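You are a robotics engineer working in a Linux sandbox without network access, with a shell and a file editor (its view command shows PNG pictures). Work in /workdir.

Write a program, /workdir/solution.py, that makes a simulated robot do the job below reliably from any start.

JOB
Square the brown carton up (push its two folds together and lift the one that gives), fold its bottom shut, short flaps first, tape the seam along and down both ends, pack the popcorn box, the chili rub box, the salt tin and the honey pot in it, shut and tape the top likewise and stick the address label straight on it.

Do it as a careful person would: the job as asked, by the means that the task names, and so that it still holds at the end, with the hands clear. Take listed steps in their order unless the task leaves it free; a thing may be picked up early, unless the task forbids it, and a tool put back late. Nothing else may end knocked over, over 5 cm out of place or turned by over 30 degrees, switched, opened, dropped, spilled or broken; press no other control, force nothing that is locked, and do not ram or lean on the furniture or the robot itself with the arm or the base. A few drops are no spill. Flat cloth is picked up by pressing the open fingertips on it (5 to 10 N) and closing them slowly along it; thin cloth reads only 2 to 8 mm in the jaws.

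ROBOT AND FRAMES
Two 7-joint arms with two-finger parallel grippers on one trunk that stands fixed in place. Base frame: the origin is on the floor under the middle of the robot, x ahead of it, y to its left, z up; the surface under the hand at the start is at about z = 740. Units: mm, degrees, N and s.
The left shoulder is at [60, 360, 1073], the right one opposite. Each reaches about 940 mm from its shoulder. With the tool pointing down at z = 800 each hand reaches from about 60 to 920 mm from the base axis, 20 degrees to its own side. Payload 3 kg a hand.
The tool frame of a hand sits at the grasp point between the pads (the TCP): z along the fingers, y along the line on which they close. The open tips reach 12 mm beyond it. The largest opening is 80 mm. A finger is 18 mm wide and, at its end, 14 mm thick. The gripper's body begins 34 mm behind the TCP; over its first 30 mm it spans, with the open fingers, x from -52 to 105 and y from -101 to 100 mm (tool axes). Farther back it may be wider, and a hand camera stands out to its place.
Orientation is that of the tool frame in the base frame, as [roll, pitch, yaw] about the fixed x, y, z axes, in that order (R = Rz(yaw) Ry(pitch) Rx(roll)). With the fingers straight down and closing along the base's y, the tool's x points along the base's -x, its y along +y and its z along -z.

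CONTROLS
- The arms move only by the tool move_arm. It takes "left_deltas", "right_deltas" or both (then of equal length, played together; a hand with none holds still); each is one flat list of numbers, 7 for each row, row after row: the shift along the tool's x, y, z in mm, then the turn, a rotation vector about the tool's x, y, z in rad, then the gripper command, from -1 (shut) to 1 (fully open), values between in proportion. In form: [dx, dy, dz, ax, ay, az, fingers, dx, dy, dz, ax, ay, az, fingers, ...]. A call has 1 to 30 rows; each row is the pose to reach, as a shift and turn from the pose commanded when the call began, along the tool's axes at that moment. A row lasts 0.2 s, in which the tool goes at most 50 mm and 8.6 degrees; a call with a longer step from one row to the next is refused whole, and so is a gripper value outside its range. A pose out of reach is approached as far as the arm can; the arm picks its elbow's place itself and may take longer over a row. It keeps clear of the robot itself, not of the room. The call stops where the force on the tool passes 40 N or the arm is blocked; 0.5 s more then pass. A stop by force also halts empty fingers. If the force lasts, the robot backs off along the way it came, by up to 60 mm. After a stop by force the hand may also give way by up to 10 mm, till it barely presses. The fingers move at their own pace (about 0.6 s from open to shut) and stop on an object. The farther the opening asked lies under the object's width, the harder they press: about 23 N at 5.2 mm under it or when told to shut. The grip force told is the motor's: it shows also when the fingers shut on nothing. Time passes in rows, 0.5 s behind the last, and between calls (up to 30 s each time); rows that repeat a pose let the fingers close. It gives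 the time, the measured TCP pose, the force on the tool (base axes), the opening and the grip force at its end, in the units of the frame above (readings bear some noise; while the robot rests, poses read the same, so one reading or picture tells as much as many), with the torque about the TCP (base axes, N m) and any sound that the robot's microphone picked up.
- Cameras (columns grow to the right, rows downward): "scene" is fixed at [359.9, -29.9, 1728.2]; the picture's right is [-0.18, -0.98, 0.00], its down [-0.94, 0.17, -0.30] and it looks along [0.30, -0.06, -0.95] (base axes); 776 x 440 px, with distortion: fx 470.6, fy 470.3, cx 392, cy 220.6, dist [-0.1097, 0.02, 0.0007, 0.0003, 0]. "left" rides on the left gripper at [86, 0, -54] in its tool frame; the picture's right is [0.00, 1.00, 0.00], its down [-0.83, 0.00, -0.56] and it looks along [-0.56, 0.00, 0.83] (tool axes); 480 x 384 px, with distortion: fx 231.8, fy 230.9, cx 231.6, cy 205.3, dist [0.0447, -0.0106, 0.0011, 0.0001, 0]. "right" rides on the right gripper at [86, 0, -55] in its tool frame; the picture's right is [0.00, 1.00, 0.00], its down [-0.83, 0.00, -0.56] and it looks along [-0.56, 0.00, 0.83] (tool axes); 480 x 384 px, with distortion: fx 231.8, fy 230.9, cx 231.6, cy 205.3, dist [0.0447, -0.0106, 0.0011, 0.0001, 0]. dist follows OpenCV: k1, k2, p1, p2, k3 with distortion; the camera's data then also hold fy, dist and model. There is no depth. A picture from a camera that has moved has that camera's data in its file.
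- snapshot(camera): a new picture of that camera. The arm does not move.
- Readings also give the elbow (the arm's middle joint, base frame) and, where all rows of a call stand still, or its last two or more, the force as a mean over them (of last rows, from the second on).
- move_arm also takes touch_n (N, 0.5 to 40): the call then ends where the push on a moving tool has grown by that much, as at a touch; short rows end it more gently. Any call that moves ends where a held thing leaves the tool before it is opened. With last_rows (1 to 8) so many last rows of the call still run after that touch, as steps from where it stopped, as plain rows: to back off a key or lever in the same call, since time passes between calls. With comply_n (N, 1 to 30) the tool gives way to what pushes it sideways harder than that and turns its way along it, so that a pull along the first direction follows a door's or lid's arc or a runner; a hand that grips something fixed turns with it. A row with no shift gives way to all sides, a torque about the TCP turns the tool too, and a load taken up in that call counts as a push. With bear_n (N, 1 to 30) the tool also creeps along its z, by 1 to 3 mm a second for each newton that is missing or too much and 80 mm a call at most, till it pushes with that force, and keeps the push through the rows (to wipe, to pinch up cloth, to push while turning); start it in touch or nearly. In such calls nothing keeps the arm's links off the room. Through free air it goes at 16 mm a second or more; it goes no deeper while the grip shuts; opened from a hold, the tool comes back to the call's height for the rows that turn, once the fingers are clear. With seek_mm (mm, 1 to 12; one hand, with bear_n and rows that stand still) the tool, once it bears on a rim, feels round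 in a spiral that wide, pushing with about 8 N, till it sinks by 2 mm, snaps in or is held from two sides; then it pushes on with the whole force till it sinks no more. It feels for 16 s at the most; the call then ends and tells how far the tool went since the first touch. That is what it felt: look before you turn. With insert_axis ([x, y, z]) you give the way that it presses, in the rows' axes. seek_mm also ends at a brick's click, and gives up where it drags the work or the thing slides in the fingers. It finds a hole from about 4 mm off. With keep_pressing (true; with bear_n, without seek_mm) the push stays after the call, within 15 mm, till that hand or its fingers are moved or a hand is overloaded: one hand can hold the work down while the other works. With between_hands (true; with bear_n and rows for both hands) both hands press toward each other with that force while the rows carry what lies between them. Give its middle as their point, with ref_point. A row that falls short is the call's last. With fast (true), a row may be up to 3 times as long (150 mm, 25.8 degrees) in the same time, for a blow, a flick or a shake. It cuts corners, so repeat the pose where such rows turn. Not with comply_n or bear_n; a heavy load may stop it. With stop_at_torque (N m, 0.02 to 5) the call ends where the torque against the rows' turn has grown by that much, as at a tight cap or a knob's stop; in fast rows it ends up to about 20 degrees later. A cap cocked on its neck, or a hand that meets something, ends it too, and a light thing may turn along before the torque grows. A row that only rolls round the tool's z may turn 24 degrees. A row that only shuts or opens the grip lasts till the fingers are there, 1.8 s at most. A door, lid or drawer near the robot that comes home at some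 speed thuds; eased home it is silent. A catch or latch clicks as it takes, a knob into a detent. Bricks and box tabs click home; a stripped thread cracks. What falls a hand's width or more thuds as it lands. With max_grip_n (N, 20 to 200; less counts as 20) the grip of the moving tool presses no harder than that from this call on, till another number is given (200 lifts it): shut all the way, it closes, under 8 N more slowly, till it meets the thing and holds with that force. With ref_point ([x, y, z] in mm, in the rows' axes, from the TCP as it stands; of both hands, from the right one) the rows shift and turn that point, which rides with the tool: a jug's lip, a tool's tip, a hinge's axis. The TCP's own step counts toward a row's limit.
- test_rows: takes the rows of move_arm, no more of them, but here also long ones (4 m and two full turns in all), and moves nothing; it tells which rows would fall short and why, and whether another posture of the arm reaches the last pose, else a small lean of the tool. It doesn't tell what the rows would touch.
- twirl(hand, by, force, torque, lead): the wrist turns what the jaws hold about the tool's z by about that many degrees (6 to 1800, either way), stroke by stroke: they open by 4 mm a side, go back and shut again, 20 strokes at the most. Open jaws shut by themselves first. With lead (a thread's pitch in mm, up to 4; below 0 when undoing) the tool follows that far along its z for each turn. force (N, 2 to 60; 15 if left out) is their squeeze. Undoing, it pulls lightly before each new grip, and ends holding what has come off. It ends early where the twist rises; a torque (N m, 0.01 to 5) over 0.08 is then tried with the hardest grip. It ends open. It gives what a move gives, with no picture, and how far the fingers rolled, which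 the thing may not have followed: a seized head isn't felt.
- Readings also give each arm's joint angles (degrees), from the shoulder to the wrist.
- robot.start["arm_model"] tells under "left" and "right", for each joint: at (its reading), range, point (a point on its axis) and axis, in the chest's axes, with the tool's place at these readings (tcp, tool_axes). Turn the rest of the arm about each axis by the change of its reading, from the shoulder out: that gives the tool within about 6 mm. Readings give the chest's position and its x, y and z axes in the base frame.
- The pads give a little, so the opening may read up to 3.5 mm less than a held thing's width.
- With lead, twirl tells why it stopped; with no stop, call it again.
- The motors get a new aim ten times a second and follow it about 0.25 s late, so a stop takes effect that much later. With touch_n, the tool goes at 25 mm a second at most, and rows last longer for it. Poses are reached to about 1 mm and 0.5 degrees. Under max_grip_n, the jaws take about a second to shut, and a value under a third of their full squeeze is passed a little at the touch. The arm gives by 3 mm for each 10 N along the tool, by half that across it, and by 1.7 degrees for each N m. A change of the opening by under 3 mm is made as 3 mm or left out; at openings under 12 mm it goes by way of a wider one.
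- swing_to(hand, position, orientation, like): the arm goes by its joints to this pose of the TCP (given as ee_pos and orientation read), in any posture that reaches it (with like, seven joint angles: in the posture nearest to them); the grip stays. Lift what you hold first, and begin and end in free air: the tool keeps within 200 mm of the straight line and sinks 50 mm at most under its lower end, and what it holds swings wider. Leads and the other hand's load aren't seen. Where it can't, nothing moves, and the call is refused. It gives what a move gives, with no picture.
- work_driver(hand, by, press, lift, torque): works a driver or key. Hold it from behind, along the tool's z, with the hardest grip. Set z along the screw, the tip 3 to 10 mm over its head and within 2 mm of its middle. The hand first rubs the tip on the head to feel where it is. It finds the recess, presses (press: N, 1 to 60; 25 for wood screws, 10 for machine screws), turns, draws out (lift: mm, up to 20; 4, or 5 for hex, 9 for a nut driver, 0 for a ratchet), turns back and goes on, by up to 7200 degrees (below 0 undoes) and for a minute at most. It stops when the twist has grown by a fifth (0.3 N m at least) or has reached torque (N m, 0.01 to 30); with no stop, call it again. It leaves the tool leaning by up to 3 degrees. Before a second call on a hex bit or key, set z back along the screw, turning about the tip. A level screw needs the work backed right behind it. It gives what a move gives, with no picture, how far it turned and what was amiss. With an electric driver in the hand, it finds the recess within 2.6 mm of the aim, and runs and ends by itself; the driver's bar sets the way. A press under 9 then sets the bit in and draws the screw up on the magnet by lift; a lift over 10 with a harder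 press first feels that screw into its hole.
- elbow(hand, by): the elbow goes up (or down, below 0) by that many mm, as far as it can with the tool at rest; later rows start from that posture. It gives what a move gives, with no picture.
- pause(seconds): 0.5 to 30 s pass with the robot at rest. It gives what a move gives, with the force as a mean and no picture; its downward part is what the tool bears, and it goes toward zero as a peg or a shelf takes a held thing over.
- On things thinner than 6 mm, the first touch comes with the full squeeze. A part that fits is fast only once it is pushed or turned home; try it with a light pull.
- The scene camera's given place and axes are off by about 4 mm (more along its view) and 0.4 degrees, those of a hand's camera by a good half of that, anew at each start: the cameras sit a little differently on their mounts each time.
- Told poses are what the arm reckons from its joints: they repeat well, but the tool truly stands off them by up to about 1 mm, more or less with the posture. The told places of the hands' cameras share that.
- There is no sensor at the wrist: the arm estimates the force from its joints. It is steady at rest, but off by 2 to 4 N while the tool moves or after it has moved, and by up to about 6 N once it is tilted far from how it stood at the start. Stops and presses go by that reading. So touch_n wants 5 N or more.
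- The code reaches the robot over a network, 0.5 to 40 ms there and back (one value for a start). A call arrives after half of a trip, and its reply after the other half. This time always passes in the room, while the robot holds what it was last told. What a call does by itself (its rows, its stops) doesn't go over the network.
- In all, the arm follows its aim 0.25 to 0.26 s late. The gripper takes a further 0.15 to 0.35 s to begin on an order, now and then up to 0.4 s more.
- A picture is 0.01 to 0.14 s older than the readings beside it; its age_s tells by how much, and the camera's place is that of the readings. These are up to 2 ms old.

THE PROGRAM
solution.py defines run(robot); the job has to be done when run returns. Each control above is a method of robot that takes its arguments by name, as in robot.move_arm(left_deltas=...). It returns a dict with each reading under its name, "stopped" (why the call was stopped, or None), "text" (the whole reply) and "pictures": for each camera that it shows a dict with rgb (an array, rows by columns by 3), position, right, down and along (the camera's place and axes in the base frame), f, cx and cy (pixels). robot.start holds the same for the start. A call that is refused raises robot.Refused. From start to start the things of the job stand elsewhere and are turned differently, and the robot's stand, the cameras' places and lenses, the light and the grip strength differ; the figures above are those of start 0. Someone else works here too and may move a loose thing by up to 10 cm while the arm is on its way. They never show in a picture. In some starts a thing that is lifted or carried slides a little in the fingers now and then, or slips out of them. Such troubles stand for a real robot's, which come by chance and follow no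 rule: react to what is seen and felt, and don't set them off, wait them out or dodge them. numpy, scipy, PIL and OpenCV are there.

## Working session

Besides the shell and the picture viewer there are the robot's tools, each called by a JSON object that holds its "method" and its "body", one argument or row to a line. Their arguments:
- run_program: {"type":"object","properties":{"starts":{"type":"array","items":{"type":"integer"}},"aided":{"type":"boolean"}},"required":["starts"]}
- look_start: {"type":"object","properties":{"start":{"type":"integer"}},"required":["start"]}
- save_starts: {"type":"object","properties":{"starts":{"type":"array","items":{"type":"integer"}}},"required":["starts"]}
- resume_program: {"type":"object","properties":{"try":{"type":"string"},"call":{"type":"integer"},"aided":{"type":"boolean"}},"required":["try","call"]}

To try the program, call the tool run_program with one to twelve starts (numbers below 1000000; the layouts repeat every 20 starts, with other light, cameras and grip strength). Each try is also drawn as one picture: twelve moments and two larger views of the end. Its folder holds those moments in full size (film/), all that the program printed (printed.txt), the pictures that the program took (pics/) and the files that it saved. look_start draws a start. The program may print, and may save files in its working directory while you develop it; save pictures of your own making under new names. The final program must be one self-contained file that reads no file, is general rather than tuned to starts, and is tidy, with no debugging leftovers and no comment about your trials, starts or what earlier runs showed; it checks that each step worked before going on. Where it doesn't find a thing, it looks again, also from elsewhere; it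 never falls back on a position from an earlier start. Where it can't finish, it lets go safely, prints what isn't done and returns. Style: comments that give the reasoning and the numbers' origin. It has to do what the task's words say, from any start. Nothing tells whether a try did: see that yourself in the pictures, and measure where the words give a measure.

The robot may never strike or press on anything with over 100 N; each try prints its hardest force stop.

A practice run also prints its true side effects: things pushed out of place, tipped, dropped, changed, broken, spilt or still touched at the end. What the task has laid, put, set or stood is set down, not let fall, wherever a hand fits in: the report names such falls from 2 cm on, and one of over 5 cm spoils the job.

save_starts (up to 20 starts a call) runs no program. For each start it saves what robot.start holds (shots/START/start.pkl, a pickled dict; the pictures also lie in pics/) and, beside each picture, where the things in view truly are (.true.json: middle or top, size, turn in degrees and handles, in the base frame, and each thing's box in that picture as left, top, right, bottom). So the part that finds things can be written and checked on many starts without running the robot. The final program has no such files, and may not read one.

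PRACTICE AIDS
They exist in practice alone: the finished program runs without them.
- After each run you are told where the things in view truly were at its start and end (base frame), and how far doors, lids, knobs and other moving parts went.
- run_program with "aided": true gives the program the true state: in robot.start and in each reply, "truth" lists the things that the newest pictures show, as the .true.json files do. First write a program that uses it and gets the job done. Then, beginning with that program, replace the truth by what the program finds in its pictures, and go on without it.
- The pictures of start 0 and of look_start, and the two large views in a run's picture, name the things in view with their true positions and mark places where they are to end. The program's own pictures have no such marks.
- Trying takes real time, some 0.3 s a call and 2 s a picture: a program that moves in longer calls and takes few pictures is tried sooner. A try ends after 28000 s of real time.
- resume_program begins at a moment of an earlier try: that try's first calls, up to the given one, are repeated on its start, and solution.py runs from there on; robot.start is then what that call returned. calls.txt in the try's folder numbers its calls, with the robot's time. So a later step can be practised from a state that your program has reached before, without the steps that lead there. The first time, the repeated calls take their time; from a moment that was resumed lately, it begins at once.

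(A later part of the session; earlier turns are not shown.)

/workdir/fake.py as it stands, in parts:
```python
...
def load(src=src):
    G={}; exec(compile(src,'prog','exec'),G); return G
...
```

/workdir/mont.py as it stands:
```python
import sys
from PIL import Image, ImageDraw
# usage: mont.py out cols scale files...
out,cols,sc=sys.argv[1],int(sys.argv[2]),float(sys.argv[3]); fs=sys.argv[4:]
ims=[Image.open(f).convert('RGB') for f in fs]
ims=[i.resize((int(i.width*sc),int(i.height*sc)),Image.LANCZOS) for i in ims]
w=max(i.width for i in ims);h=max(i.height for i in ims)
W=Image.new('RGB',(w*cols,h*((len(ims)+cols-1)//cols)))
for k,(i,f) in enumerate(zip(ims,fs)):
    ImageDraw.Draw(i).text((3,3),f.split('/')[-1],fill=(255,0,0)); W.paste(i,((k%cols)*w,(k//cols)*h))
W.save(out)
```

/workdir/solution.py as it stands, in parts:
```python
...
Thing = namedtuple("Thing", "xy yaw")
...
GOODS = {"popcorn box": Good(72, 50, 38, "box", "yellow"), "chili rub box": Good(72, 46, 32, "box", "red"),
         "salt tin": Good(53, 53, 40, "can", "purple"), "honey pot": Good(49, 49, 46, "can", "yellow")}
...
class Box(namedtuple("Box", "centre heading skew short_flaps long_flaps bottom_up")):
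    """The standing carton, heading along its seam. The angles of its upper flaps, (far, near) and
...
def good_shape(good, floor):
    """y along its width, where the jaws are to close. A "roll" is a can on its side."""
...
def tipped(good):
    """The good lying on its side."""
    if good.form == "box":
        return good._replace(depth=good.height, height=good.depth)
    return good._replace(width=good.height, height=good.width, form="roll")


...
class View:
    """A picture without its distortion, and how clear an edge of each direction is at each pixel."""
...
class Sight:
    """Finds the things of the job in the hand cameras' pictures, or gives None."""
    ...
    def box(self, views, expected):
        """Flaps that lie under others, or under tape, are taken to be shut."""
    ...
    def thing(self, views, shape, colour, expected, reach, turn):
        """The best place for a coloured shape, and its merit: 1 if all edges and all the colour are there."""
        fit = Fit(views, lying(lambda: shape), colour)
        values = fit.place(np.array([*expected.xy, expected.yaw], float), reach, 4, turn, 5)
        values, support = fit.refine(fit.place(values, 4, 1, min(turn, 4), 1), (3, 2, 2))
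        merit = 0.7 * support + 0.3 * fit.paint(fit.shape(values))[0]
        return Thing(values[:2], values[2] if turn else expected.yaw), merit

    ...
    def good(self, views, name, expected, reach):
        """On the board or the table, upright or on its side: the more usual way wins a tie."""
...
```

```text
truly, at the start (base frame, mm): brown carton middle [585.0, -218.0, 742.0], turned -96.0 degrees; popcorn box middle [695.0, 21.0, 771.0], turned -101.0 degrees; brown carton inside top [538.0, -213.0, 818.0], turned -96.0 degrees; chili rub box middle [715.0, 125.0, 768.0], turned -101.0 degrees; salt tin middle [790.0, 6.0, 772.0], turned -101.0 degrees; honey pot middle [809.0, 104.0, 775.0], turned -101.0 degrees; address label middle [528.0, 35.0, 815.0], turned -99.0 degrees; brown carton back bottom flap middle [478.0, -357.0, 751.0], turned to 0.0 degrees (shut 90.0, open 0.0); brown carton back wall middle [569.0, -367.0, 751.0], turned to 178.0 degrees (shut 90.0, open 0.0); brown carton right bottom flap middle [479.0, -393.0, 744.0], turned to -0.0 degrees (shut 90.0, open 0.0); brown carton right wall middle [565.0, -402.0, 744.0], turned to 2.0 degrees (shut 90.0, open 0.0); brown carton front bottom flap middle [494.0, -208.0, 742.0], turned to 0.0 degrees (shut 90.0, open 0.0); label feeder middle [554.0, 31.0, 777.0], turned -99.0 degrees; brown carton left bottom flap middle [501.0, -174.0, 748.0], turned to 0.0 degrees (shut 90.0, open 0.0); brown carton back top flap middle [660.0, -376.0, 751.0], turned to 0.0 degrees (shut 90.0, open 0.0); brown carton left wall middle [588.0, -183.0, 748.0], turned to 2.0 degrees (shut 90.0, open 0.0)
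truly, at the end (base frame, mm): brown carton middle [587.0, -140.0, 795.0], turned 11.0 degrees; address label middle [597.0, -180.0, 850.0], turned -80.0 degrees; brown carton back top flap middle [610.0, -253.0, 848.0], turned to 90.2 degrees (shut 90.0, open 0.0); brown carton front top flap middle [594.0, -178.0, 848.0], turned to 90.3 degrees (shut 90.0, open 0.0); brown carton left top flap middle [530.0, -228.0, 844.0], turned to 90.5 degrees (shut 90.0, open 0.0); brown carton right top flap middle [675.0, -202.0, 843.0], turned to 92.4 degrees (shut 90.0, open 0.0); brown carton back wall middle [617.0, -291.0, 795.0], turned to 91.0 degrees (shut 90.0, open 0.0); brown carton left wall middle [492.0, -236.0, 795.0], turned to 89.0 degrees (shut 90.0, open 0.0); brown carton right wall middle [712.0, -195.0, 795.0], turned to 89.0 degrees (shut 90.0, open 0.0); label feeder middle [554.0, 31.0, 777.0], turned -99.0 degrees
truly, parts that move: brown carton back bottom flap turns from 90 (shut) to 0 (open) degrees: 0 at the start, -0.1 to 90.4 on the way, 90 at the end; brown carton back wall turns from 90 (shut) to 0 (open) degrees: 178 at the start, 45 to 178 on the way, 91 at the end; brown carton right bottom flap turns from 90 (shut) to 0 (open) degrees: -0 at the start, -0.6 to 145.3 on the way, 89.7 at the end; brown carton right wall turns from 90 (shut) to 0 (open) degrees: 2 at the start, 2 to 135 on the way, 89 at the end; brown carton front bottom flap turns from 90 (shut) to 0 (open) degrees: 0 at the start, 0 to 90.3 on the way, 90 at the end; brown carton left bottom flap turns from 90 (shut) to 0 (open) degrees: 0 at the start, 0 to 154.3 on the way, 89.7 at the end; brown carton back top flap turns from 90 (shut) to 0 (open) degrees: 0 at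 the start, -120.6 to 90.4 on the way, 90.2 at the end; brown carton left wall turns from 90 (shut) to 0 (open) degrees: 2 at the start, 2 to 135 on the way, 89 at the end
The carton is packed, taped and labelled.

start 219: the program ran to its end; ended at 805 s after 417 calls; force stops 0; side effects: none; picture: runs/088_start219/film.png
truly, at the start (base frame, mm): brown carton middle [658.0, -201.0, 742.0], turned -83.0 degrees; popcorn box middle [705.0, 30.0, 771.0], turned -96.0 degrees; brown carton inside top [612.0, -206.0, 818.0], turned -83.0 degrees; chili rub box middle [716.0, 135.0, 768.0], turned -96.0 degrees; salt tin middle [801.0, 23.0, 772.0], turned -96.0 degrees; honey pot middle [812.0, 122.0, 775.0], turned -96.0 degrees; address label middle [525.0, 31.0, 815.0], turned -82.0 degrees; label feeder middle [551.0, 35.0, 777.0], turned -82.0 degrees; brown carton front bottom flap middle [568.0, -211.0, 742.0], turned to 0.0 degrees (shut 90.0, open 0.0); brown carton left bottom flap middle [567.0, -176.0, 748.0], turned to 0.0 degrees (shut 90.0, open 0.0); brown carton back bottom flap middle [585.0, -360.0, 751.0], turned to 0.0 degrees (shut 90.0, open 0.0); gift board middle [758.0, 77.0, 746.0], turned -96.0 degrees; brown carton left wall middle [654.0, -166.0, 748.0], turned to 2.0 degrees (shut 90.0, open 0.0); brown carton back wall middle [676.0, -350.0, 751.0], turned to 178.0 degrees (shut 90.0, open 0.0); brown carton right wall middle [680.0, -385.0, 744.0], turned to 2.0 degrees (shut 90.0, open 0.0); napkin middle [883.0, 410.0, 762.0], its own corners [[882.0, 304.0, 741.0], [823.0, 372.0, 741.0], [949.0, 489.0, 741.0], [907.0, 415.0, 782.0]], 23% lying open
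truly, at the end (base frame, mm): brown carton middle [587.0, -139.0, 795.0], turned 11.0 degrees; address label middle [594.0, -181.0, 850.0], turned -79.0 degrees; brown carton back top flap middle [609.0, -252.0, 848.0], turned to 90.2 degrees (shut 90.0, open 0.0); brown carton front top flap middle [594.0, -177.0, 848.0], turned to 90.4 degrees (shut 90.0, open 0.0); brown carton right top flap middle [674.0, -201.0, 843.0], turned to 91.6 degrees (shut 90.0, open 0.0); brown carton left top flap middle [529.0, -228.0, 843.0], turned to 92.3 degrees (shut 90.0, open 0.0); brown carton back wall middle [617.0, -290.0, 795.0], turned to 90.2 degrees (shut 90.0, open 0.0); brown carton left wall middle [492.0, -236.0, 795.0], turned to 89.8 degrees (shut 90.0, open 0.0); brown carton right wall middle [712.0, -193.0, 795.0], turned to 89.8 degrees (shut 90.0, open 0.0); label feeder middle [551.0, 35.0, 777.0], turned -82.0 degrees; red tape gun middle [643.0, -576.0, 769.0], turned -4.0 degrees
truly, parts that move: brown carton front bottom flap turns from 90 (shut) to 0 (open) degrees: 0 at the start, 0 to 90.4 on the way, 90 at the end; brown carton left bottom flap turns from 90 (shut) to 0 (open) degrees: 0 at the start, 0 to 139.1 on the way, 89.7 at the end; brown carton back bottom flap turns from 90 (shut) to 0 (open) degrees: 0 at the start, 0 to 90.4 on the way, 90 at the end; brown carton left wall turns from 90 (shut) to 0 (open) degrees: 2 at the start, 2 to 135 on the way, 89.8 at the end; brown carton back wall turns from 90 (shut) to 0 (open) degrees: 178 at the start, 45 to 178 on the way, 90.2 at the end; brown carton right wall turns from 90 (shut) to 0 (open) degrees: 2 at the start, 2 to 135 on the way, 89.8 at the end; brown carton back top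 flap turns from 90 (shut) to 0 (open) degrees: 0 at the start, -119.7 to 90.4 on the way, 90.2 at the end; brown carton right bottom flap turns from 90 (shut) to 0 (open) degrees: -0 at the start, -0.5 to 160.2 on the way, 91.5 at the end
Trouble as I pack the chili rub box: stopped in row 5 (left hand): the held thing left the tool; the commanded pose is now the measured one
The carton is packed, taped and labelled.

start 220: the program ran to its end; ended at 792 s after 414 calls; force stops 0; side effects: none; picture: runs/088_start220/film.png
truly, at the start (base frame, mm): brown carton middle [613.0, -196.0, 742.0], turned -108.0 degrees; popcorn box middle [704.0, 40.0, 771.0], turned -89.0 degrees; brown carton inside top [568.0, -181.0, 818.0], turned -108.0 degrees; chili rub box middle [703.0, 146.0, 768.0], turned -89.0 degrees; salt tin middle [800.0, 45.0, 772.0], turned -89.0 degrees; honey pot middle [799.0, 145.0, 775.0], turned -89.0 degrees; address label middle [541.0, 80.0, 815.0], turned -101.0 degrees; label feeder middle [566.0, 75.0, 777.0], turned -101.0 degrees; brown carton back bottom flap middle [481.0, -311.0, 751.0], turned to 0.0 degrees (shut 90.0, open 0.0); brown carton right bottom flap middle [474.0, -346.0, 744.0], turned to -0.0 degrees (shut 90.0, open 0.0); brown carton back wall middle [568.0, -339.0, 751.0], turned to 178.0 degrees (shut 90.0, open 0.0); brown carton right wall middle [557.0, -372.0, 744.0], turned to 2.0 degrees (shut 90.0, open 0.0); brown carton front bottom flap middle [526.0, -168.0, 742.0], turned to 0.0 degrees (shut 90.0, open 0.0); brown carton left bottom flap middle [541.0, -136.0, 748.0], turned to 0.0 degrees (shut 90.0, open 0.0); brown carton left wall middle [624.0, -162.0, 748.0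], turned to 2.0 degrees (shut 90.0, open 0.0); brown carton back top flap middle [655.0, -366.0, 751.0], turned to 0.0 degrees (shut 90.0, open 0.0)
truly, at the end (base frame, mm): brown carton middle [587.0, -140.0, 795.0], turned 11.0 degrees; address label middle [594.0, -181.0, 850.0], turned -79.0 degrees; brown carton back top flap middle [610.0, -253.0, 848.0], turned to 90.3 degrees (shut 90.0, open 0.0); brown carton front top flap middle [594.0, -178.0, 848.0], turned to 90.5 degrees (shut 90.0, open 0.0); brown carton left top flap middle [530.0, -229.0, 842.0], turned to 93.3 degrees (shut 90.0, open 0.0); brown carton right top flap middle [675.0, -202.0, 843.0], turned to 91.9 degrees (shut 90.0, open 0.0); brown carton back wall middle [618.0, -291.0, 795.0], turned to 90.8 degrees (shut 90.0, open 0.0); brown carton left wall middle [492.0, -237.0, 795.0], turned to 89.2 degrees (shut 90.0, open 0.0); brown carton right wall middle [712.0, -194.0, 795.0], turned to 89.2 degrees (shut 90.0, open 0.0); label feeder middle [566.0, 75.0, 777.0], turned -101.0 degrees; red tape gun middle [663.0, -577.0, 769.0], turned 1.0 degrees
truly, parts that move: brown carton back bottom flap turns from 90 (shut) to 0 (open) degrees: 0 at the start, -0.1 to 90.5 on the way, 90 at the end; brown carton right bottom flap turns from 90 (shut) to 0 (open) degrees: -0 at the start, -0.4 to 152.9 on the way, 89.7 at the end; brown carton back wall turns from 90 (shut) to 0 (open) degrees: 178 at the start, 45 to 178 on the way, 90.8 at the end; brown carton right wall turns from 90 (shut) to 0 (open) degrees: 2 at the start, 2 to 135 on the way, 89.2 at the end; brown carton front bottom flap turns from 90 (shut) to 0 (open) degrees: 0 at the start, 0 to 90.5 on the way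, 90 at the end; brown carton left bottom flap turns from 90 (shut) to 0 (open) degrees: 0 at the start, 0 to 146.5 on the way, 89.7 at the end; brown carton left wall turns from 90 (shut) to 0 (open) degrees: 2 at the start, 2 to 135 on the way, 89.2 at the end; brown carton back top flap turns from 90 (shut) to 0 (open) degrees: 0 at the start, -121.5 to 90.5 on the way, 90.3 at the end
Trouble as I pack the chili rub box: stopped in row 7 (left hand): the held thing left the tool; the commanded pose is now the measured one
The carton is packed, taped and labelled.

start 221: the program ran to its end; ended at 791 s after 409 calls; force stops 0; side effects: none; picture: runs/088_start221/film.png
truly, at the start (base frame, mm): brown carton middle [680.0, -177.0, 742.0], turned -110.0 degrees; popcorn box middle [706.0, 23.0, 771.0], turned -94.0 degrees; brown carton inside top [636.0, -161.0, 818.0], turned -110.0 degrees; chili rub box middle [714.0, 129.0, 768.0], turned -94.0 degrees; salt tin middle [802.0, 19.0, 772.0], turned -94.0 degrees; honey pot middle [809.0, 119.0, 775.0], turned -94.0 degrees; address label middle [532.0, 60.0, 815.0], turned -76.0 degrees; brown carton back bottom flap middle [543.0, -287.0, 751.0], turned to 0.0 degrees (shut 90.0, open 0.0); brown carton back wall middle [628.0, -318.0, 751.0], turned to 178.0 degrees (shut 90.0, open 0.0); brown carton front bottom flap middle [594.0, -146.0, 742.0], turned to 0.0 degrees (shut 90.0, open 0.0); brown carton back top flap middle [714.0, -349.0, 751.0], turned to 0.0 degrees (shut 90.0, open 0.0); brown carton left bottom flap middle [610.0, -114.0, 748.0], turned to 0.0 degrees (shut 90.0, open 0.0); brown carton left wall middle [692.0, -144.0, 748.0], turned to 2.0 degrees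 (shut 90.0, open 0.0); label feeder middle [557.0, 66.0, 777.0], turned -76.0 degrees; brown carton front top flap middle [766.0, -209.0, 742.0], turned to 0.0 degrees (shut 90.0, open 0.0); brown carton left top flap middle [774.0, -174.0, 748.0], turned to 0.0 degrees (shut 90.0, open 0.0)
truly, at the end (base frame, mm): brown carton middle [586.0, -141.0, 795.0], turned 11.0 degrees; address label middle [595.0, -182.0, 850.0], turned -80.0 degrees; brown carton front top flap middle [593.0, -178.0, 848.0], turned to 90.4 degrees (shut 90.0, open 0.0); brown carton back top flap middle [611.0, -253.0, 848.0], turned to 90.2 degrees (shut 90.0, open 0.0); brown carton right top flap middle [675.0, -202.0, 843.0], turned to 91.3 degrees (shut 90.0, open 0.0); brown carton left top flap middle [530.0, -230.0, 842.0], turned to 92.6 degrees (shut 90.0, open 0.0); brown carton back wall middle [618.0, -291.0, 795.0], turned to 91.0 degrees (shut 90.0, open 0.0); brown carton right wall middle [712.0, -194.0, 795.0], turned to 89.0 degrees (shut 90.0, open 0.0); brown carton left wall middle [492.0, -238.0, 795.0], turned to 89.0 degrees (shut 90.0, open 0.0); label feeder middle [557.0, 66.0, 777.0], turned -76.0 degrees; red tape gun middle [657.0, -590.0, 769.0], turned 15.0 degrees
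truly, parts that move: brown carton back bottom flap turns from 90 (shut) to 0 (open) degrees: 0 at the start, -0.1 to 90.4 on the way, 90 at the end; brown carton back wall turns from 90 (shut) to 0 (open) degrees: 178 at the start, 45 to 178 on the way, 91 at the end; brown carton front bottom flap turns from 90 (shut) to 0 (open) degrees: 0 at the start, 0 to 90.4 on the way, 90 at the end; brown carton back top flap turns from 90 (shut) to 0 (open) degrees: 0 at the start, -120.7 to 90.4 on the way, 90.2 at the end; brown carton left bottom flap turns from 90 (shut) to 0 (open) degrees: 0 at the start, 0 to 150.9 on the way, 89.7 at the end; brown carton left wall turns from 90 (shut) to 0 (open) degrees: 2 at the start, 2 to 135 on the way, 89 at the end; brown carton front top flap turns from 90 (shut) to 0 (open) degrees: 0 at the start, -121.1 to 90.4 on the way, 90.4 at the end; brown carton left top flap turns from 90 (shut) to 0 (open) degrees: 0 at the start, 0 to 152.8 on the way, 92.6 at the end
Trouble as I pack the honey pot: the honey pot is not between the fingers
The carton is packed, taped and labelled.

start 222: the program ran to its end; ended at 766 s after 391 calls; force stops 0; side effects: none; picture: runs/088_start222/film.png
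truly, at the start (base frame, mm): brown carton middle [612.0, -204.0, 742.0], turned -107.0 degrees; popcorn box middle [711.0, 33.0, 771.0], turned -91.0 degrees; brown carton inside top [567.0, -190.0, 818.0], turned -107.0 degrees; chili rub box middle [712.0, 139.0, 768.0], turned -91.0 degrees; salt tin middle [807.0, 34.0, 772.0], turned -91.0 degrees; honey pot middle [808.0, 134.0, 775.0], turned -91.0 degrees; address label middle [551.0, 49.0, 815.0], turned -92.0 degrees; label feeder middle [577.0, 49.0, 777.0], turned -92.0 degrees; brown carton back bottom flap middle [481.0, -320.0, 751.0], turned to 0.0 degrees (shut 90.0, open 0.0); brown carton right bottom flap middle [474.0, -355.0, 744.0], turned to -0.0 degrees (shut 90.0, open 0.0); brown carton back wall middle [568.0, -347.0, 751.0], turned to 178.0 degrees (shut 90.0, open 0.0); brown carton right wall middle [558.0, -381.0, 744.0], turned to 2.0 degrees (shut 90.0, open 0.0); brown carton front bottom flap middle [525.0, -177.0, 742.0], turned to 0.0 degrees (shut 90.0, open 0.0); brown carton left bottom flap middle [539.0, -145.0, 748.0], turned to 0.0 degrees (shut 90.0, open 0.0); gift board middle [759.0, 85.0, 746.0], turned -91.0 degrees; brown carton back top flap middle [655.0, -374.0, 751.0], turned to 0.0 degrees (shut 90.0, open 0.0)
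truly, at the end (base frame, mm): brown carton middle [590.0, -142.0, 795.0], turned 10.0 degrees; address label middle [601.0, -182.0, 850.0], turned -80.0 degrees; brown carton front top flap middle [597.0, -179.0, 848.0], turned to 90.3 degrees (shut 90.0, open 0.0); brown carton back top flap middle [615.0, -255.0, 848.0], turned to 90.2 degrees (shut 90.0, open 0.0); brown carton right top flap middle [679.0, -204.0, 844.0], turned to 90.4 degrees (shut 90.0, open 0.0); brown carton left top flap middle [533.0, -229.0, 843.0], turned to 92.1 degrees (shut 90.0, open 0.0); brown carton back wall middle [622.0, -292.0, 795.0], turned to 91.5 degrees (shut 90.0, open 0.0); brown carton right wall middle [716.0, -197.0, 795.0], turned to 88.5 degrees (shut 90.0, open 0.0); brown carton left wall middle [496.0, -237.0, 795.0], turned to 88.5 degrees (shut 90.0, open 0.0); label feeder middle [577.0, 49.0, 777.0], turned -92.0 degrees; red tape gun middle [659.0, -570.0, 769.0], turned -6.0 degrees
truly, parts that move: brown carton back bottom flap turns from 90 (shut) to 0 (open) degrees: 0 at the start, -0.2 to 90.3 on the way, 90 at the end; brown carton right bottom flap turns from 90 (shut) to 0 (open) degrees: -0 at the start, -0.5 to 151 on the way, 89.7 at the end; brown carton back wall turns from 90 (shut) to 0 (open) degrees: 178 at the start, 45 to 178 on the way, 91.5 at the end; brown carton right wall turns from 90 (shut) to 0 (open) degrees: 2 at the start, 2 to 135 on the way, 88.5 at the end; brown carton front bottom flap turns from 90 (shut) to 0 (open) degrees: 0 at the start, 0 to 90.4 on the way, 90 at the end; brown carton left bottom flap turns from 90 (shut) to 0 (open) degrees: 0 at the start, 0 to 147.5 on the way, 89.7 at the end; brown carton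 back top flap turns from 90 (shut) to 0 (open) degrees: 0 at the start, -120.6 to 90.4 on the way, 90.2 at the end; brown carton right top flap turns from 90 (shut) to 0 (open) degrees: -0 at the start, -0 to 147.4 on the way, 90.4 at the end
The carton is packed, taped and labelled.

start 223: the program ran to its end; ended at 1382 s after 757 calls; force stops 0; side effects: none; picture: runs/088_start223/film.png
truly, at the start (base frame, mm): brown carton middle [612.0, -211.0, 742.0], turned -81.0 degrees; popcorn box middle [699.0, 35.0, 771.0], turned -89.0 degrees; brown carton inside top [565.0, -218.0, 818.0], turned -81.0 degrees; chili rub box middle [698.0, 141.0, 768.0], turned -89.0 degrees; salt tin middle [795.0, 39.0, 772.0], turned -89.0 degrees; honey pot middle [794.0, 139.0, 775.0], turned -89.0 degrees; address label middle [520.0, 43.0, 815.0], turned -74.0 degrees; label feeder middle [545.0, 50.0, 777.0], turned -74.0 degrees; gift board middle [747.0, 88.0, 746.0], turned -89.0 degrees; brown carton back bottom flap middle [546.0, -373.0, 751.0], turned to 0.0 degrees (shut 90.0, open 0.0); brown carton back wall middle [636.0, -358.0, 751.0], turned to 178.0 degrees (shut 90.0, open 0.0); brown carton right bottom flap middle [556.0, -407.0, 744.0], turned to -0.0 degrees (shut 90.0, open 0.0); brown carton right wall middle [642.0, -393.0, 744.0], turned to 2.0 degrees (shut 90.0, open 0.0); brown carton back top flap middle [726.0, -343.0, 751.0], turned to 0.0 degrees (shut 90.0, open 0.0); brown carton front bottom flap middle [522.0, -226.0, 742.0], turned to 0.0 degrees (shut 90.0, open 0.0); brown carton right top flap middle [728.0, -379.0, 744.0], turned to -0.0 degrees (shut 90.0, open 0.0)
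truly, at the end (base frame, mm): brown carton middle [584.0, -140.0, 795.0], turned 11.0 degrees; address label middle [592.0, -181.0, 850.0], turned -79.0 degrees; brown carton front top flap middle [592.0, -177.0, 848.0], turned to 90.3 degrees (shut 90.0, open 0.0); brown carton back top flap middle [608.0, -253.0, 848.0], turned to 90.2 degrees (shut 90.0, open 0.0); brown carton left top flap middle [528.0, -229.0, 844.0], turned to 90.3 degrees (shut 90.0, open 0.0); brown carton right top flap middle [672.0, -201.0, 842.0], turned to 93.9 degrees (shut 90.0, open 0.0); brown carton back wall middle [616.0, -291.0, 795.0], turned to 90.7 degrees (shut 90.0, open 0.0); brown carton right wall middle [710.0, -194.0, 795.0], turned to 89.3 degrees (shut 90.0, open 0.0); brown carton left wall middle [490.0, -237.0, 795.0], turned to 89.3 degrees (shut 90.0, open 0.0); label feeder middle [545.0, 50.0, 777.0], turned -74.0 degrees
truly, parts that move: brown carton back bottom flap turns from 90 (shut) to 0 (open) degrees: 0 at the start, 0 to 90.4 on the way, 90 at the end; brown carton back wall turns from 90 (shut) to 0 (open) degrees: 178 at the start, 45 to 178 on the way, 90.7 at the end; brown carton right bottom flap turns from 90 (shut) to 0 (open) degrees: -0 at the start, -0.8 to 147.5 on the way, 89.7 at the end; brown carton right wall turns from 90 (shut) to 0 (open) degrees: 2 at the start, 2 to 135 on the way, 89.3 at the end; brown carton back top flap turns from 90 (shut) to 0 (open) degrees: 0 at the start, -121.4 to 90.4 on the way, 90.2 at the end; brown carton front bottom flap turns from 90 (shut) to 0 (open) degrees: 0 at the start, 0 to 90.4 on the way, 90 at the end; brown carton right top flap turns from 90 (shut) to 0 (open) degrees: -0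 at the start, -0.1 to 155 on the way, 93.9 at the end; brown carton left top flap turns from 90 (shut) to 0 (open) degrees: 0 at the start, 0 to 145.6 on the way, 90.3 at the end
Trouble as I tape the bottom: stopped in row 10 (right hand): the held thing left the tool; the commanded pose is now the measured one
Trouble as I tape the bottom: the carton does not follow the hand
Trouble as I tape the bottom: the carton does not follow the hand
Trouble as I tape the bottom: the carton does not follow the hand
Trouble as I tape the bottom: the carton does not follow the hand
Trouble as I tape the bottom: the carton does not follow the hand
The carton is packed, taped and labelled.
```

```bash
cd /workdir; for s in 213 223; do ls runs/088_start$s/pics | grep png | sed 's/.png//; s/_left/l/; s/_right/r/' | tr '\n' ' '; echo; done
```

```text
000l 000r 000_scene 002r 005r 016r 021l 022r 034l 035r 052l 053r 070l 071r 085l 086r 095l 096r 106l 107r 116l 117r 119r 129r 135r 138r 180l 181r 183l 184r 206l 207r 217l 218r 226l 227r 231l 233l 235l 238l 250l 252l 256l 268l 270l 273l 285l 287l 290l 304l 305r 308l 317l 318r 321l 323l 333l 334r 338l 340l 350l 351r 354l 357l 359l 361l 373l 374r 377l 379l 390l 391r 394l 396l 407l 408r 411l 413l 
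000l 000r 000_scene 002r 004r 016r 021l 022r 034l 035r 052l 053r 071l 072r 086l 087r 096l 097r 107l 108r 118l 119r 121r 131r 137r 140r 190l 191r 194r 196r 198r 200r 203r 205r 207r 209r 225r 227r 229r 231r 234r 236r 238r 240r 243r 252r 255l 256r 268l 269r 282l 283r 296l 297r 307l 308r 322l 323r 336l 337r 350l 351r 362l 363r 375l 376r 389l 390r 404l 405r 415l 416r 428l 429r 443l 444r 458l 459r 469l 470r 483l 484r 497l 498r 511l 512r 523l 524r 536l 537r 550l 551r 564l 565r 567l 568r 570l 571r 593l 594r 603l 604r 612l 613r 616l 618l 621l 633l 635l 638l 649l 651l 654l 666l 668l 671l 681l 682r 691l 692r 699l 700r 708l 709r 718l 719r 721r 729r 734r 736r 778l 779r 781l 782r 785r 788l 804l 805r 815l 816r 
```

View /workdir/runs/088_start213/film.png

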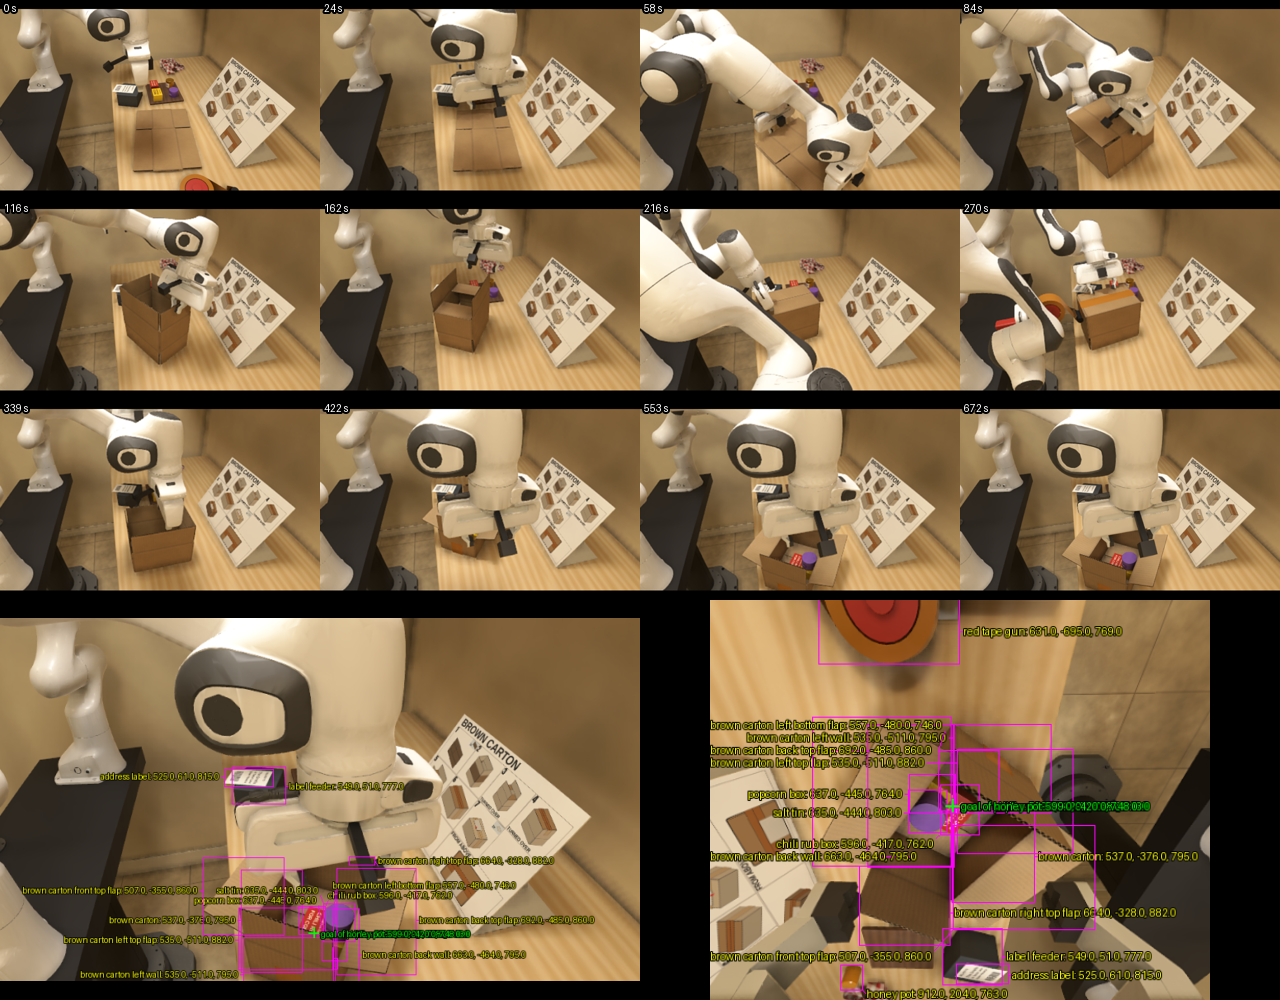

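```bash
cd /workdir && P=runs/088_start213/pics; python mont.py v4.png 3 1 $P/285_left.png $P/308_left.png $P/321_left.png $P/323_left.png $P/338_left.png $P/357_left.png; cat > t_g213.py <<'E'
import json,numpy as np,sys
from PIL import Image
import solution as S
def pic(f):
    j=json.load(open(f[:-4]+'.json')); j['rgb']=np.array(Image.open(f).convert('RGB')); return j
s=S.Sight(None,None)
for n in(308,321,338,354,357,359,377,394,411):
    v=S.View(pic(f'runs/088_start213/pics/{n}_left.png')); name='honey pot'; print(n,v.eye.round())
    for good,floor in((S.GOODS[name],S.BOARD),(S.GOODS[name],S.TABLE),(S.tipped(S.GOODS[name]),S.BOARD),(S.tipped(S.GOODS[name]),S.TABLE)):
        t,m=s.thing([v],S.good_shape(good,floor),good.colour,S.Thing(np.array([755.,60]),0.),200,0 if good.form=='can' else 90); print('   ',good.form,floor,t.xy.round(),round(t.yaw),round(m,2),end='')
    print()
E
OMP_NUM_THREADS=1 python t_g213.py
```

```text
308 [ 773.    4. 1065.]
    can 752.0 [ 673. -137.] 0 0.82    can 740.0 [ 669. -143.] 0 0.78    roll 752.0 [ 592. -137.] 27 0.57    roll 740.0 [ 585. -142.] 27 0.59
321 [ 774.    4. 1065.]
    can 752.0 [698. 117.] 0 0.51    can 740.0 [897. 176.] 0 0.95    roll 752.0 [692. 130.] -6 0.53    roll 740.0 [688. 138.] 6 0.55
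338 [ 774.    4. 1065.]
    can 752.0 [893. 169.] 0 0.95    can 740.0 [897. 176.] 0 0.95    roll 752.0 [693. 132.] -2 0.55    roll 740.0 [910. 187.] -13 0.65
354 [ 774.    4. 1066.]
    can 752.0 [697. 111.] 0 0.56    can 740.0 [896. 176.] 0 0.9    roll 752.0 [692. 132.] -3 0.57    roll 740.0 [688. 139.] -4 0.61
357 [ 734.  -66. 1065.]
    can 752.0 [656.  24.] 0 0.48    can 740.0 [670.  31.] 0 0.49    roll 752.0 [683.  -8.] -2 0.57    roll 740.0 [679.  -6.] -1 0.61
359 [ 824.   64. 1065.]
    can 752.0 [903. 194.] 0 0.67    can 740.0 [908. 201.] 0 0.78    roll 752.0 [911. 204.] 64 0.73    roll 740.0 [916. 211.] 61 0.76
377 [ 774.    3. 1065.]
    can 752.0 [695. 110.] 0 0.53    can 740.0 [897. 176.] 0 0.9    roll 752.0 [692. 131.] -7 0.6    roll 740.0 [688. 138.] -4 0.6
394 [ 773.    4. 1066.]
    can 752.0 [892. 169.] 0 0.9    can 740.0 [896. 176.] 0 0.88    roll 752.0 [693. 132.] -1 0.57    roll 740.0 [910. 187.] -16 0.67
411 [ 773.    4. 1066.]
    can 752.0 [698. 116.] 0 0.64    can 740.0 [896. 177.] 0 0.95    roll 752.0 [692. 131.] -2 0.52    roll 740.0 [688. 138.] 14 0.59
```

View /workdir/v4.png

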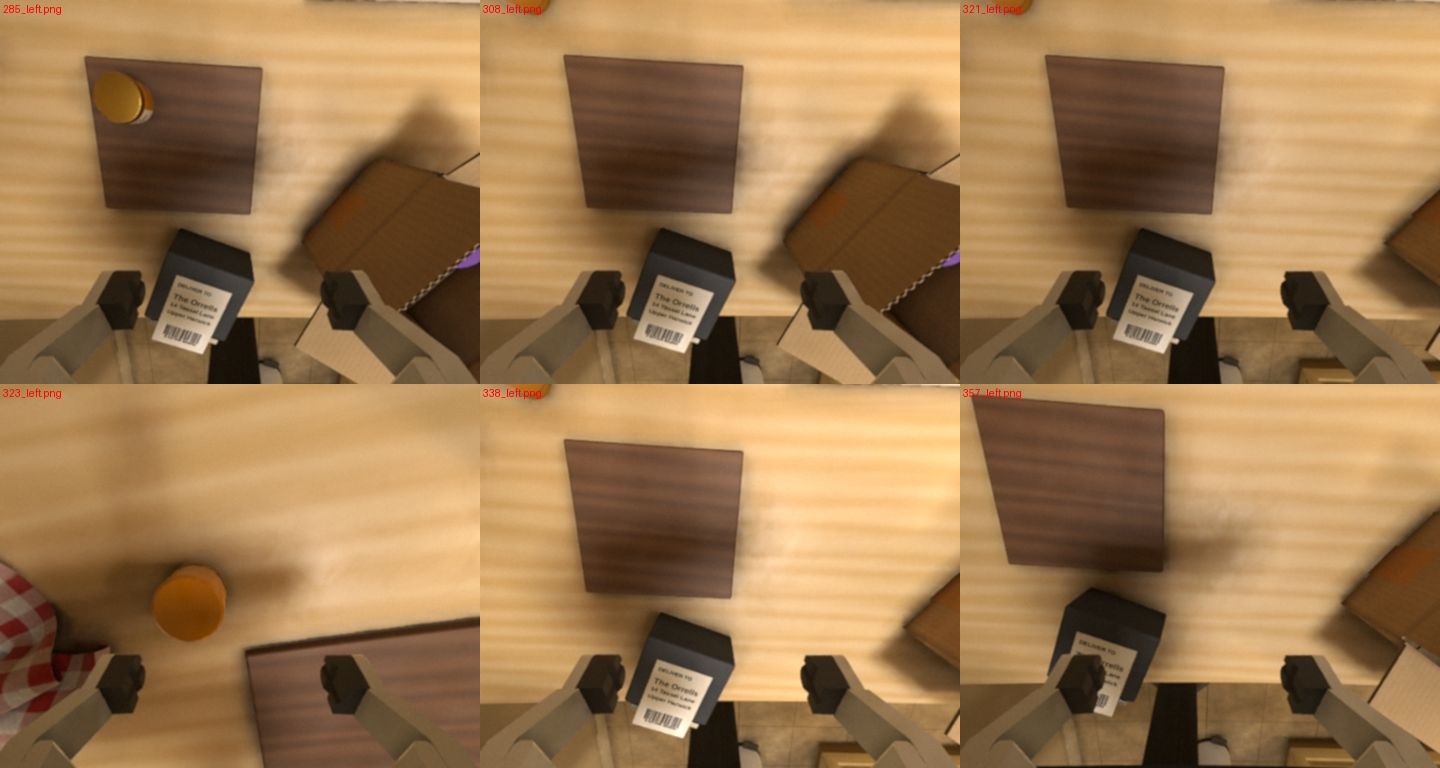

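```bash
cd /workdir && cat > t_b223.py <<'E'
import json,numpy as np,sys,glob
from PIL import Image
import solution as S
def pic(f):
    j=json.load(open(f[:-4]+'.json')); j['rgb']=np.array(Image.open(f).convert('RGB')); return j
s=S.Sight(None,None); b=S.Box(S.TAPE_AT,10.,0.,(90,90),(90,90),True)
for n in(190,255,268,282,296,322,350,404,458,511,550,564):
    r=s.box([S.View(pic(f'runs/088_start223/pics/{n}_left.png')),S.View(pic(f'runs/088_start223/pics/{n+1}_right.png'))],b)
    print(n,r and (r.centre.round(),round(r.heading,1))); b=r or b
E
OMP_NUM_THREADS=1 python t_b223.py; P=runs/088_start223/pics; python mont.py v4.png 3 0.9 $P/190_left.png $P/191_right.png $P/196_right.png $P/255_left.png $P/404_left.png $P/564_left.png; sed -n 354,366p runs/088_start213/calls.txt | cut -c1-150
```

```text
190 (array([ 595., -178.]), np.float64(3.3))
255 (array([ 594., -179.]), np.float64(3.0))
268 (array([ 597., -215.]), np.float64(5.1))
282 (array([ 596., -215.]), np.float64(5.7))
296 (array([ 597., -219.]), np.float64(6.5))
322 (array([ 597., -219.]), np.float64(6.4))
350 (array([ 596., -217.]), np.float64(6.5))
404 (array([ 597., -218.]), np.float64(6.0))
458 (array([ 597., -218.]), np.float64(6.5))
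511 (array([ 598., -218.]), np.float64(5.8))
550 (array([ 598., -219.]), np.float64(5.7))
564 (array([ 598., -219.]), np.float64(6.9))
354 640.8 s move_arm
355 642.3 s move_arm
356 643.1 s move_arm
357 644.1 s swing_to
358 647.7 s swing_to
359 650.4 s move_arm
360 651.6 s swing_to
361 651.6 s snapshot
362 651.7 s snapshot
363 654.8 s move_arm
364 657.7 s move_arm
365 657.7 s snapshot
366 661.0 s move_arm
```

View /workdir/v4.png

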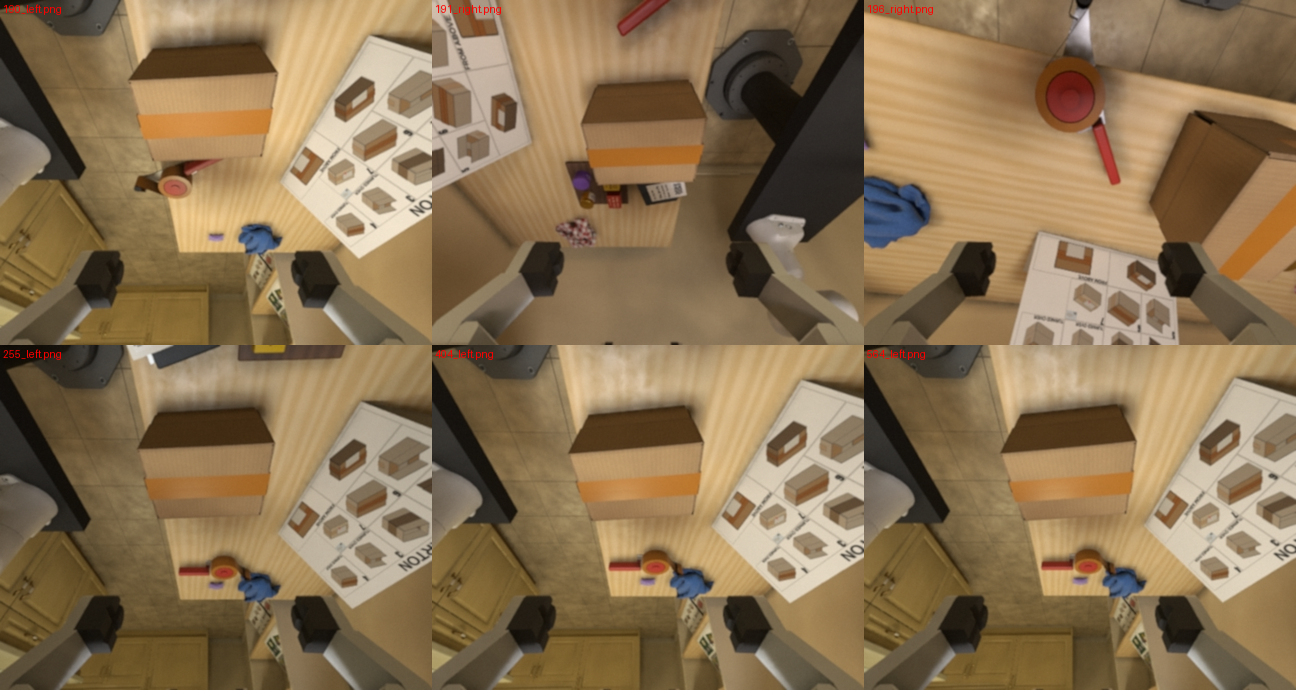

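```bash
cd /workdir && cat fake.py | cut -c1-260
```

```text
"""kinematic dry run of the job: joint margins and arm-arm clearance per step"""
import sys,pickle,traceback,numpy as np,kin
src=''.join(open('/workdir/src/'+f).read() for f in('a_base.py','b_see.py','c_job.py'))
def load(src=src):
    G={}; exec(compile(src,'prog','exec'),G); return G
K=0.05
def track(h,p,R,q): return kin.step(h,p,R,q,K)
def dry(G,steps,start=0,fold=(647,-91.4),yaw=-108,gun=(620,-577,0),label=(541,80,-11),board=(752,94,1),state=None,verbose=True,off=(0,0,0),q0=None):
    Arms,Job,Sight,Thing=G['Arms'],G['Job'],G['Sight'],G['Thing']
    s0=pickle.load(open(f'/workdir/shots/{start}/start.pkl','rb')); Q={h:np.array(s0[h+'_joint angles']) for h in('left','right')}; R={}
    if q0: Q={h:np.array(v,float) for h,v in q0.items()}
    A=np.array; OBS={'feeder':(A([*(A(label[:2])+25*G['level'](label[2])[:2]),777.5]),A([59,60,37.5]),label[2]),'table':(A([900,0,720]),A([420,1000,20]),0),
      'goods':(A([*board[:2],769]),A([80,92,24]),board[2]),'gun':(A([*(G['GUN_REST'].xy+[39,18]),769]),A([153,62,29]),0),'leaf':(A([930,-290,800]),A([45,200,60]),0)}
    def where():
        f=[f for f in traceback.extract_stack() if f.filename=='prog' and f.name not in('go','<genexpr>','feel','shift','grip','swing')][-1]; return f.name
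    def note(e):
        r=R.setdefault(where(),[999,None,999,None,999,None]); c=kin.clear(Q['left'],Q['right'])
        if c[0]<r[0]: r[0],r[1]=c[0],(int(c[1]),int(c[2]))
        for h in Q:
            S=kin.spheres(h,Q[h])
            for nm,(cen,half,yw) in OBS.items():
                if (nm=='feeder' and 'label' in where()) or (nm=='gun' and('gun' in where() or 'tape' in where())): continue
                k=[i for i in range(len(S)) if not(14<=i<18 and nm in('table','goods'))]
                d=np.abs((S[k,:3]-cen)@G['turned'](G['Z'],yw))-half; d=np.linalg.norm(np.maximum(d,0),axis=1)+np.minimum(d.max(1),0)-S[k,3]
                if d.min()<r[4]: r[4],r[5]=d.min(),f'{h[0]}{k[d.argmin()]}{nm}'
            lo,hi=kin.M[h]['range'].T; d=np.minimum(Q[h]-lo,hi-Q[h]); d[3]=min(d[3],Q[h][3]-25); m=d.min() if e.get(h,0)<3 else -e[h]
            if m<r[2]: r[2],r[3]=m,f'{h[0]}{d.argmin()+1}'
    T=[0]
    def play(self,paths,options):
        n=len(next(iter(paths.values()))); T[0]+=0.2*n+0.6
        for k in range(n):
            e={}
            for h,P in paths.items(): Q[h],e[h]=track(h,*P[k],Q[h]); self.aim[h]=P[k]
            if k%2==0 or k==n-1: note(e)
        if options.get('touch_n')==6:
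            p,Rr=self.aim['left']; self.aim['left']=(p+[0,0,0],Rr)
        return options.get('touch_n')==6
    def swing(self,h,pose,like):
        q=np.array(like,float)
        for i in range(12): q,e=kin.step(h,*pose,q,0)
        a=Q[h]; T[0]+=1+np.abs(q-a).max()/50
        for t in np.linspace(0,1,8): Q[h]=a+(q-a)*t; note({h:e})
        self.aim[h]=pose
    def init(self,robot): self.aim={h:kin.fk(h,Q[h]) for h in Q}; self.opening={}
    def feel(self,station,depths,push,enough):
        d=depths[min(6 if where()=='cut_tape' or sys._getframe(1).f_code.co_name=='cut_tape' else 3,len(depths)-1)]; self.go(station(depths[0]),step=6); self.go(station(d),step=3); T[0]+=2; return d
    def grip(self,h,o):
        T[0]+=1.6; f=sys._getframe(1); w=where()
        return 22 if 'gun' in w else G['GOODS'][f.f_locals['name']].width-1.5 if 'name' in f.f_locals else 0.7 if 'label' in w else 3
    def wait(self,s): T[0]+=s
    Arms.__init__,Arms.play,Arms.swing,Arms.feel,Arms.grip,Arms.wait=init,play,swing,feel,grip,wait
    Arms.joints=lambda self,h:Q[h]; Arms.pose=lambda self,h:self.aim[h]; Arms.force=lambda self,h:np.zeros(3)
    Sight.view=lambda s,c:type('V',(),{'shows':lambda s,c,p:np.ones(len(p),bool),'shows_tape':lambda s,p,a:True})()
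    class Snd(list):
        def clear(s): pass
    Arms.sounds=Snd(['rip','snap']); Arms.width=lambda s,h:80
    n={'s':0}
    def sleeve(s,p,e):
        n['s']+=1
        if verbose>1: print('     q',Q['left'].round(),Q['right'].round())
        return e._replace(fold=np.array(fold,float),yaw=yaw) if n['s']==1 and not state else e
    def box(s,p,e):
        if verbose>1: print('     q',Q['left'].round(),Q['right'].round())
        return e._replace(centre=e.centre+off[:2],heading=e.heading+off[2]) if any(e.centre is G.get(k) for k in('STAND_AT','PACK_AT','TAPE_AT')) else e
    Sight.sleeve,Sight.box=sleeve,box; Sight.still_there=lambda *a:True
    Sight.gun=lambda s,p,e: e if e.xy[1]<-650 or n['s'] else Thing(np.array(gun[:2],float),gun[2])
    offs={'popcorn box':(-48,-53),'chili rub box':(-48,53),'salt tin':(48,-50),'honey pot':(48,50)}
    Sight.gun_sag=lambda s:0; Sight.good=lambda s,p,name,e,r: G['Lying'](np.array(board[:2])+(G['turned'](G['Z'],board[2])@[*offs[name],0])[:2],board[2],752,G['GOODS'][name])
    Sight.label=lambda s,p,e,z: Thing(np.array(label[:2],float),label[2]) if z<820 else Thing(e.xy+36*G['level'](e.yaw+90)[:2],e.yaw)
    j=Job(None); j.gun_home=Thing(np.array(gun[:2],float),gun[2])
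    if state: state(j,G)
    out=[]
    for i in steps:
        nm,s=j.steps()[i]; R.clear(); s(); out.append((nm,dict(R)))
        if verbose: print(i,f't={T[0]:.0f}',' | '.join(f'{k} c{v[0]:.0f}{v[1] if v[0]<25 else ""} m{v[2]:.0f}{v[3]}'+(f' o{v[4]:.0f}{v[5]}' if v[4]<25 else '') for k,v in R.items()))
    return out,Q
if __name__=='__main__':
    dry(load(),range(18)); dry(load(),range(18),start=5,fold=(745,-88),yaw=-126,label=(513,25,14),board=(760,75,-14))
```

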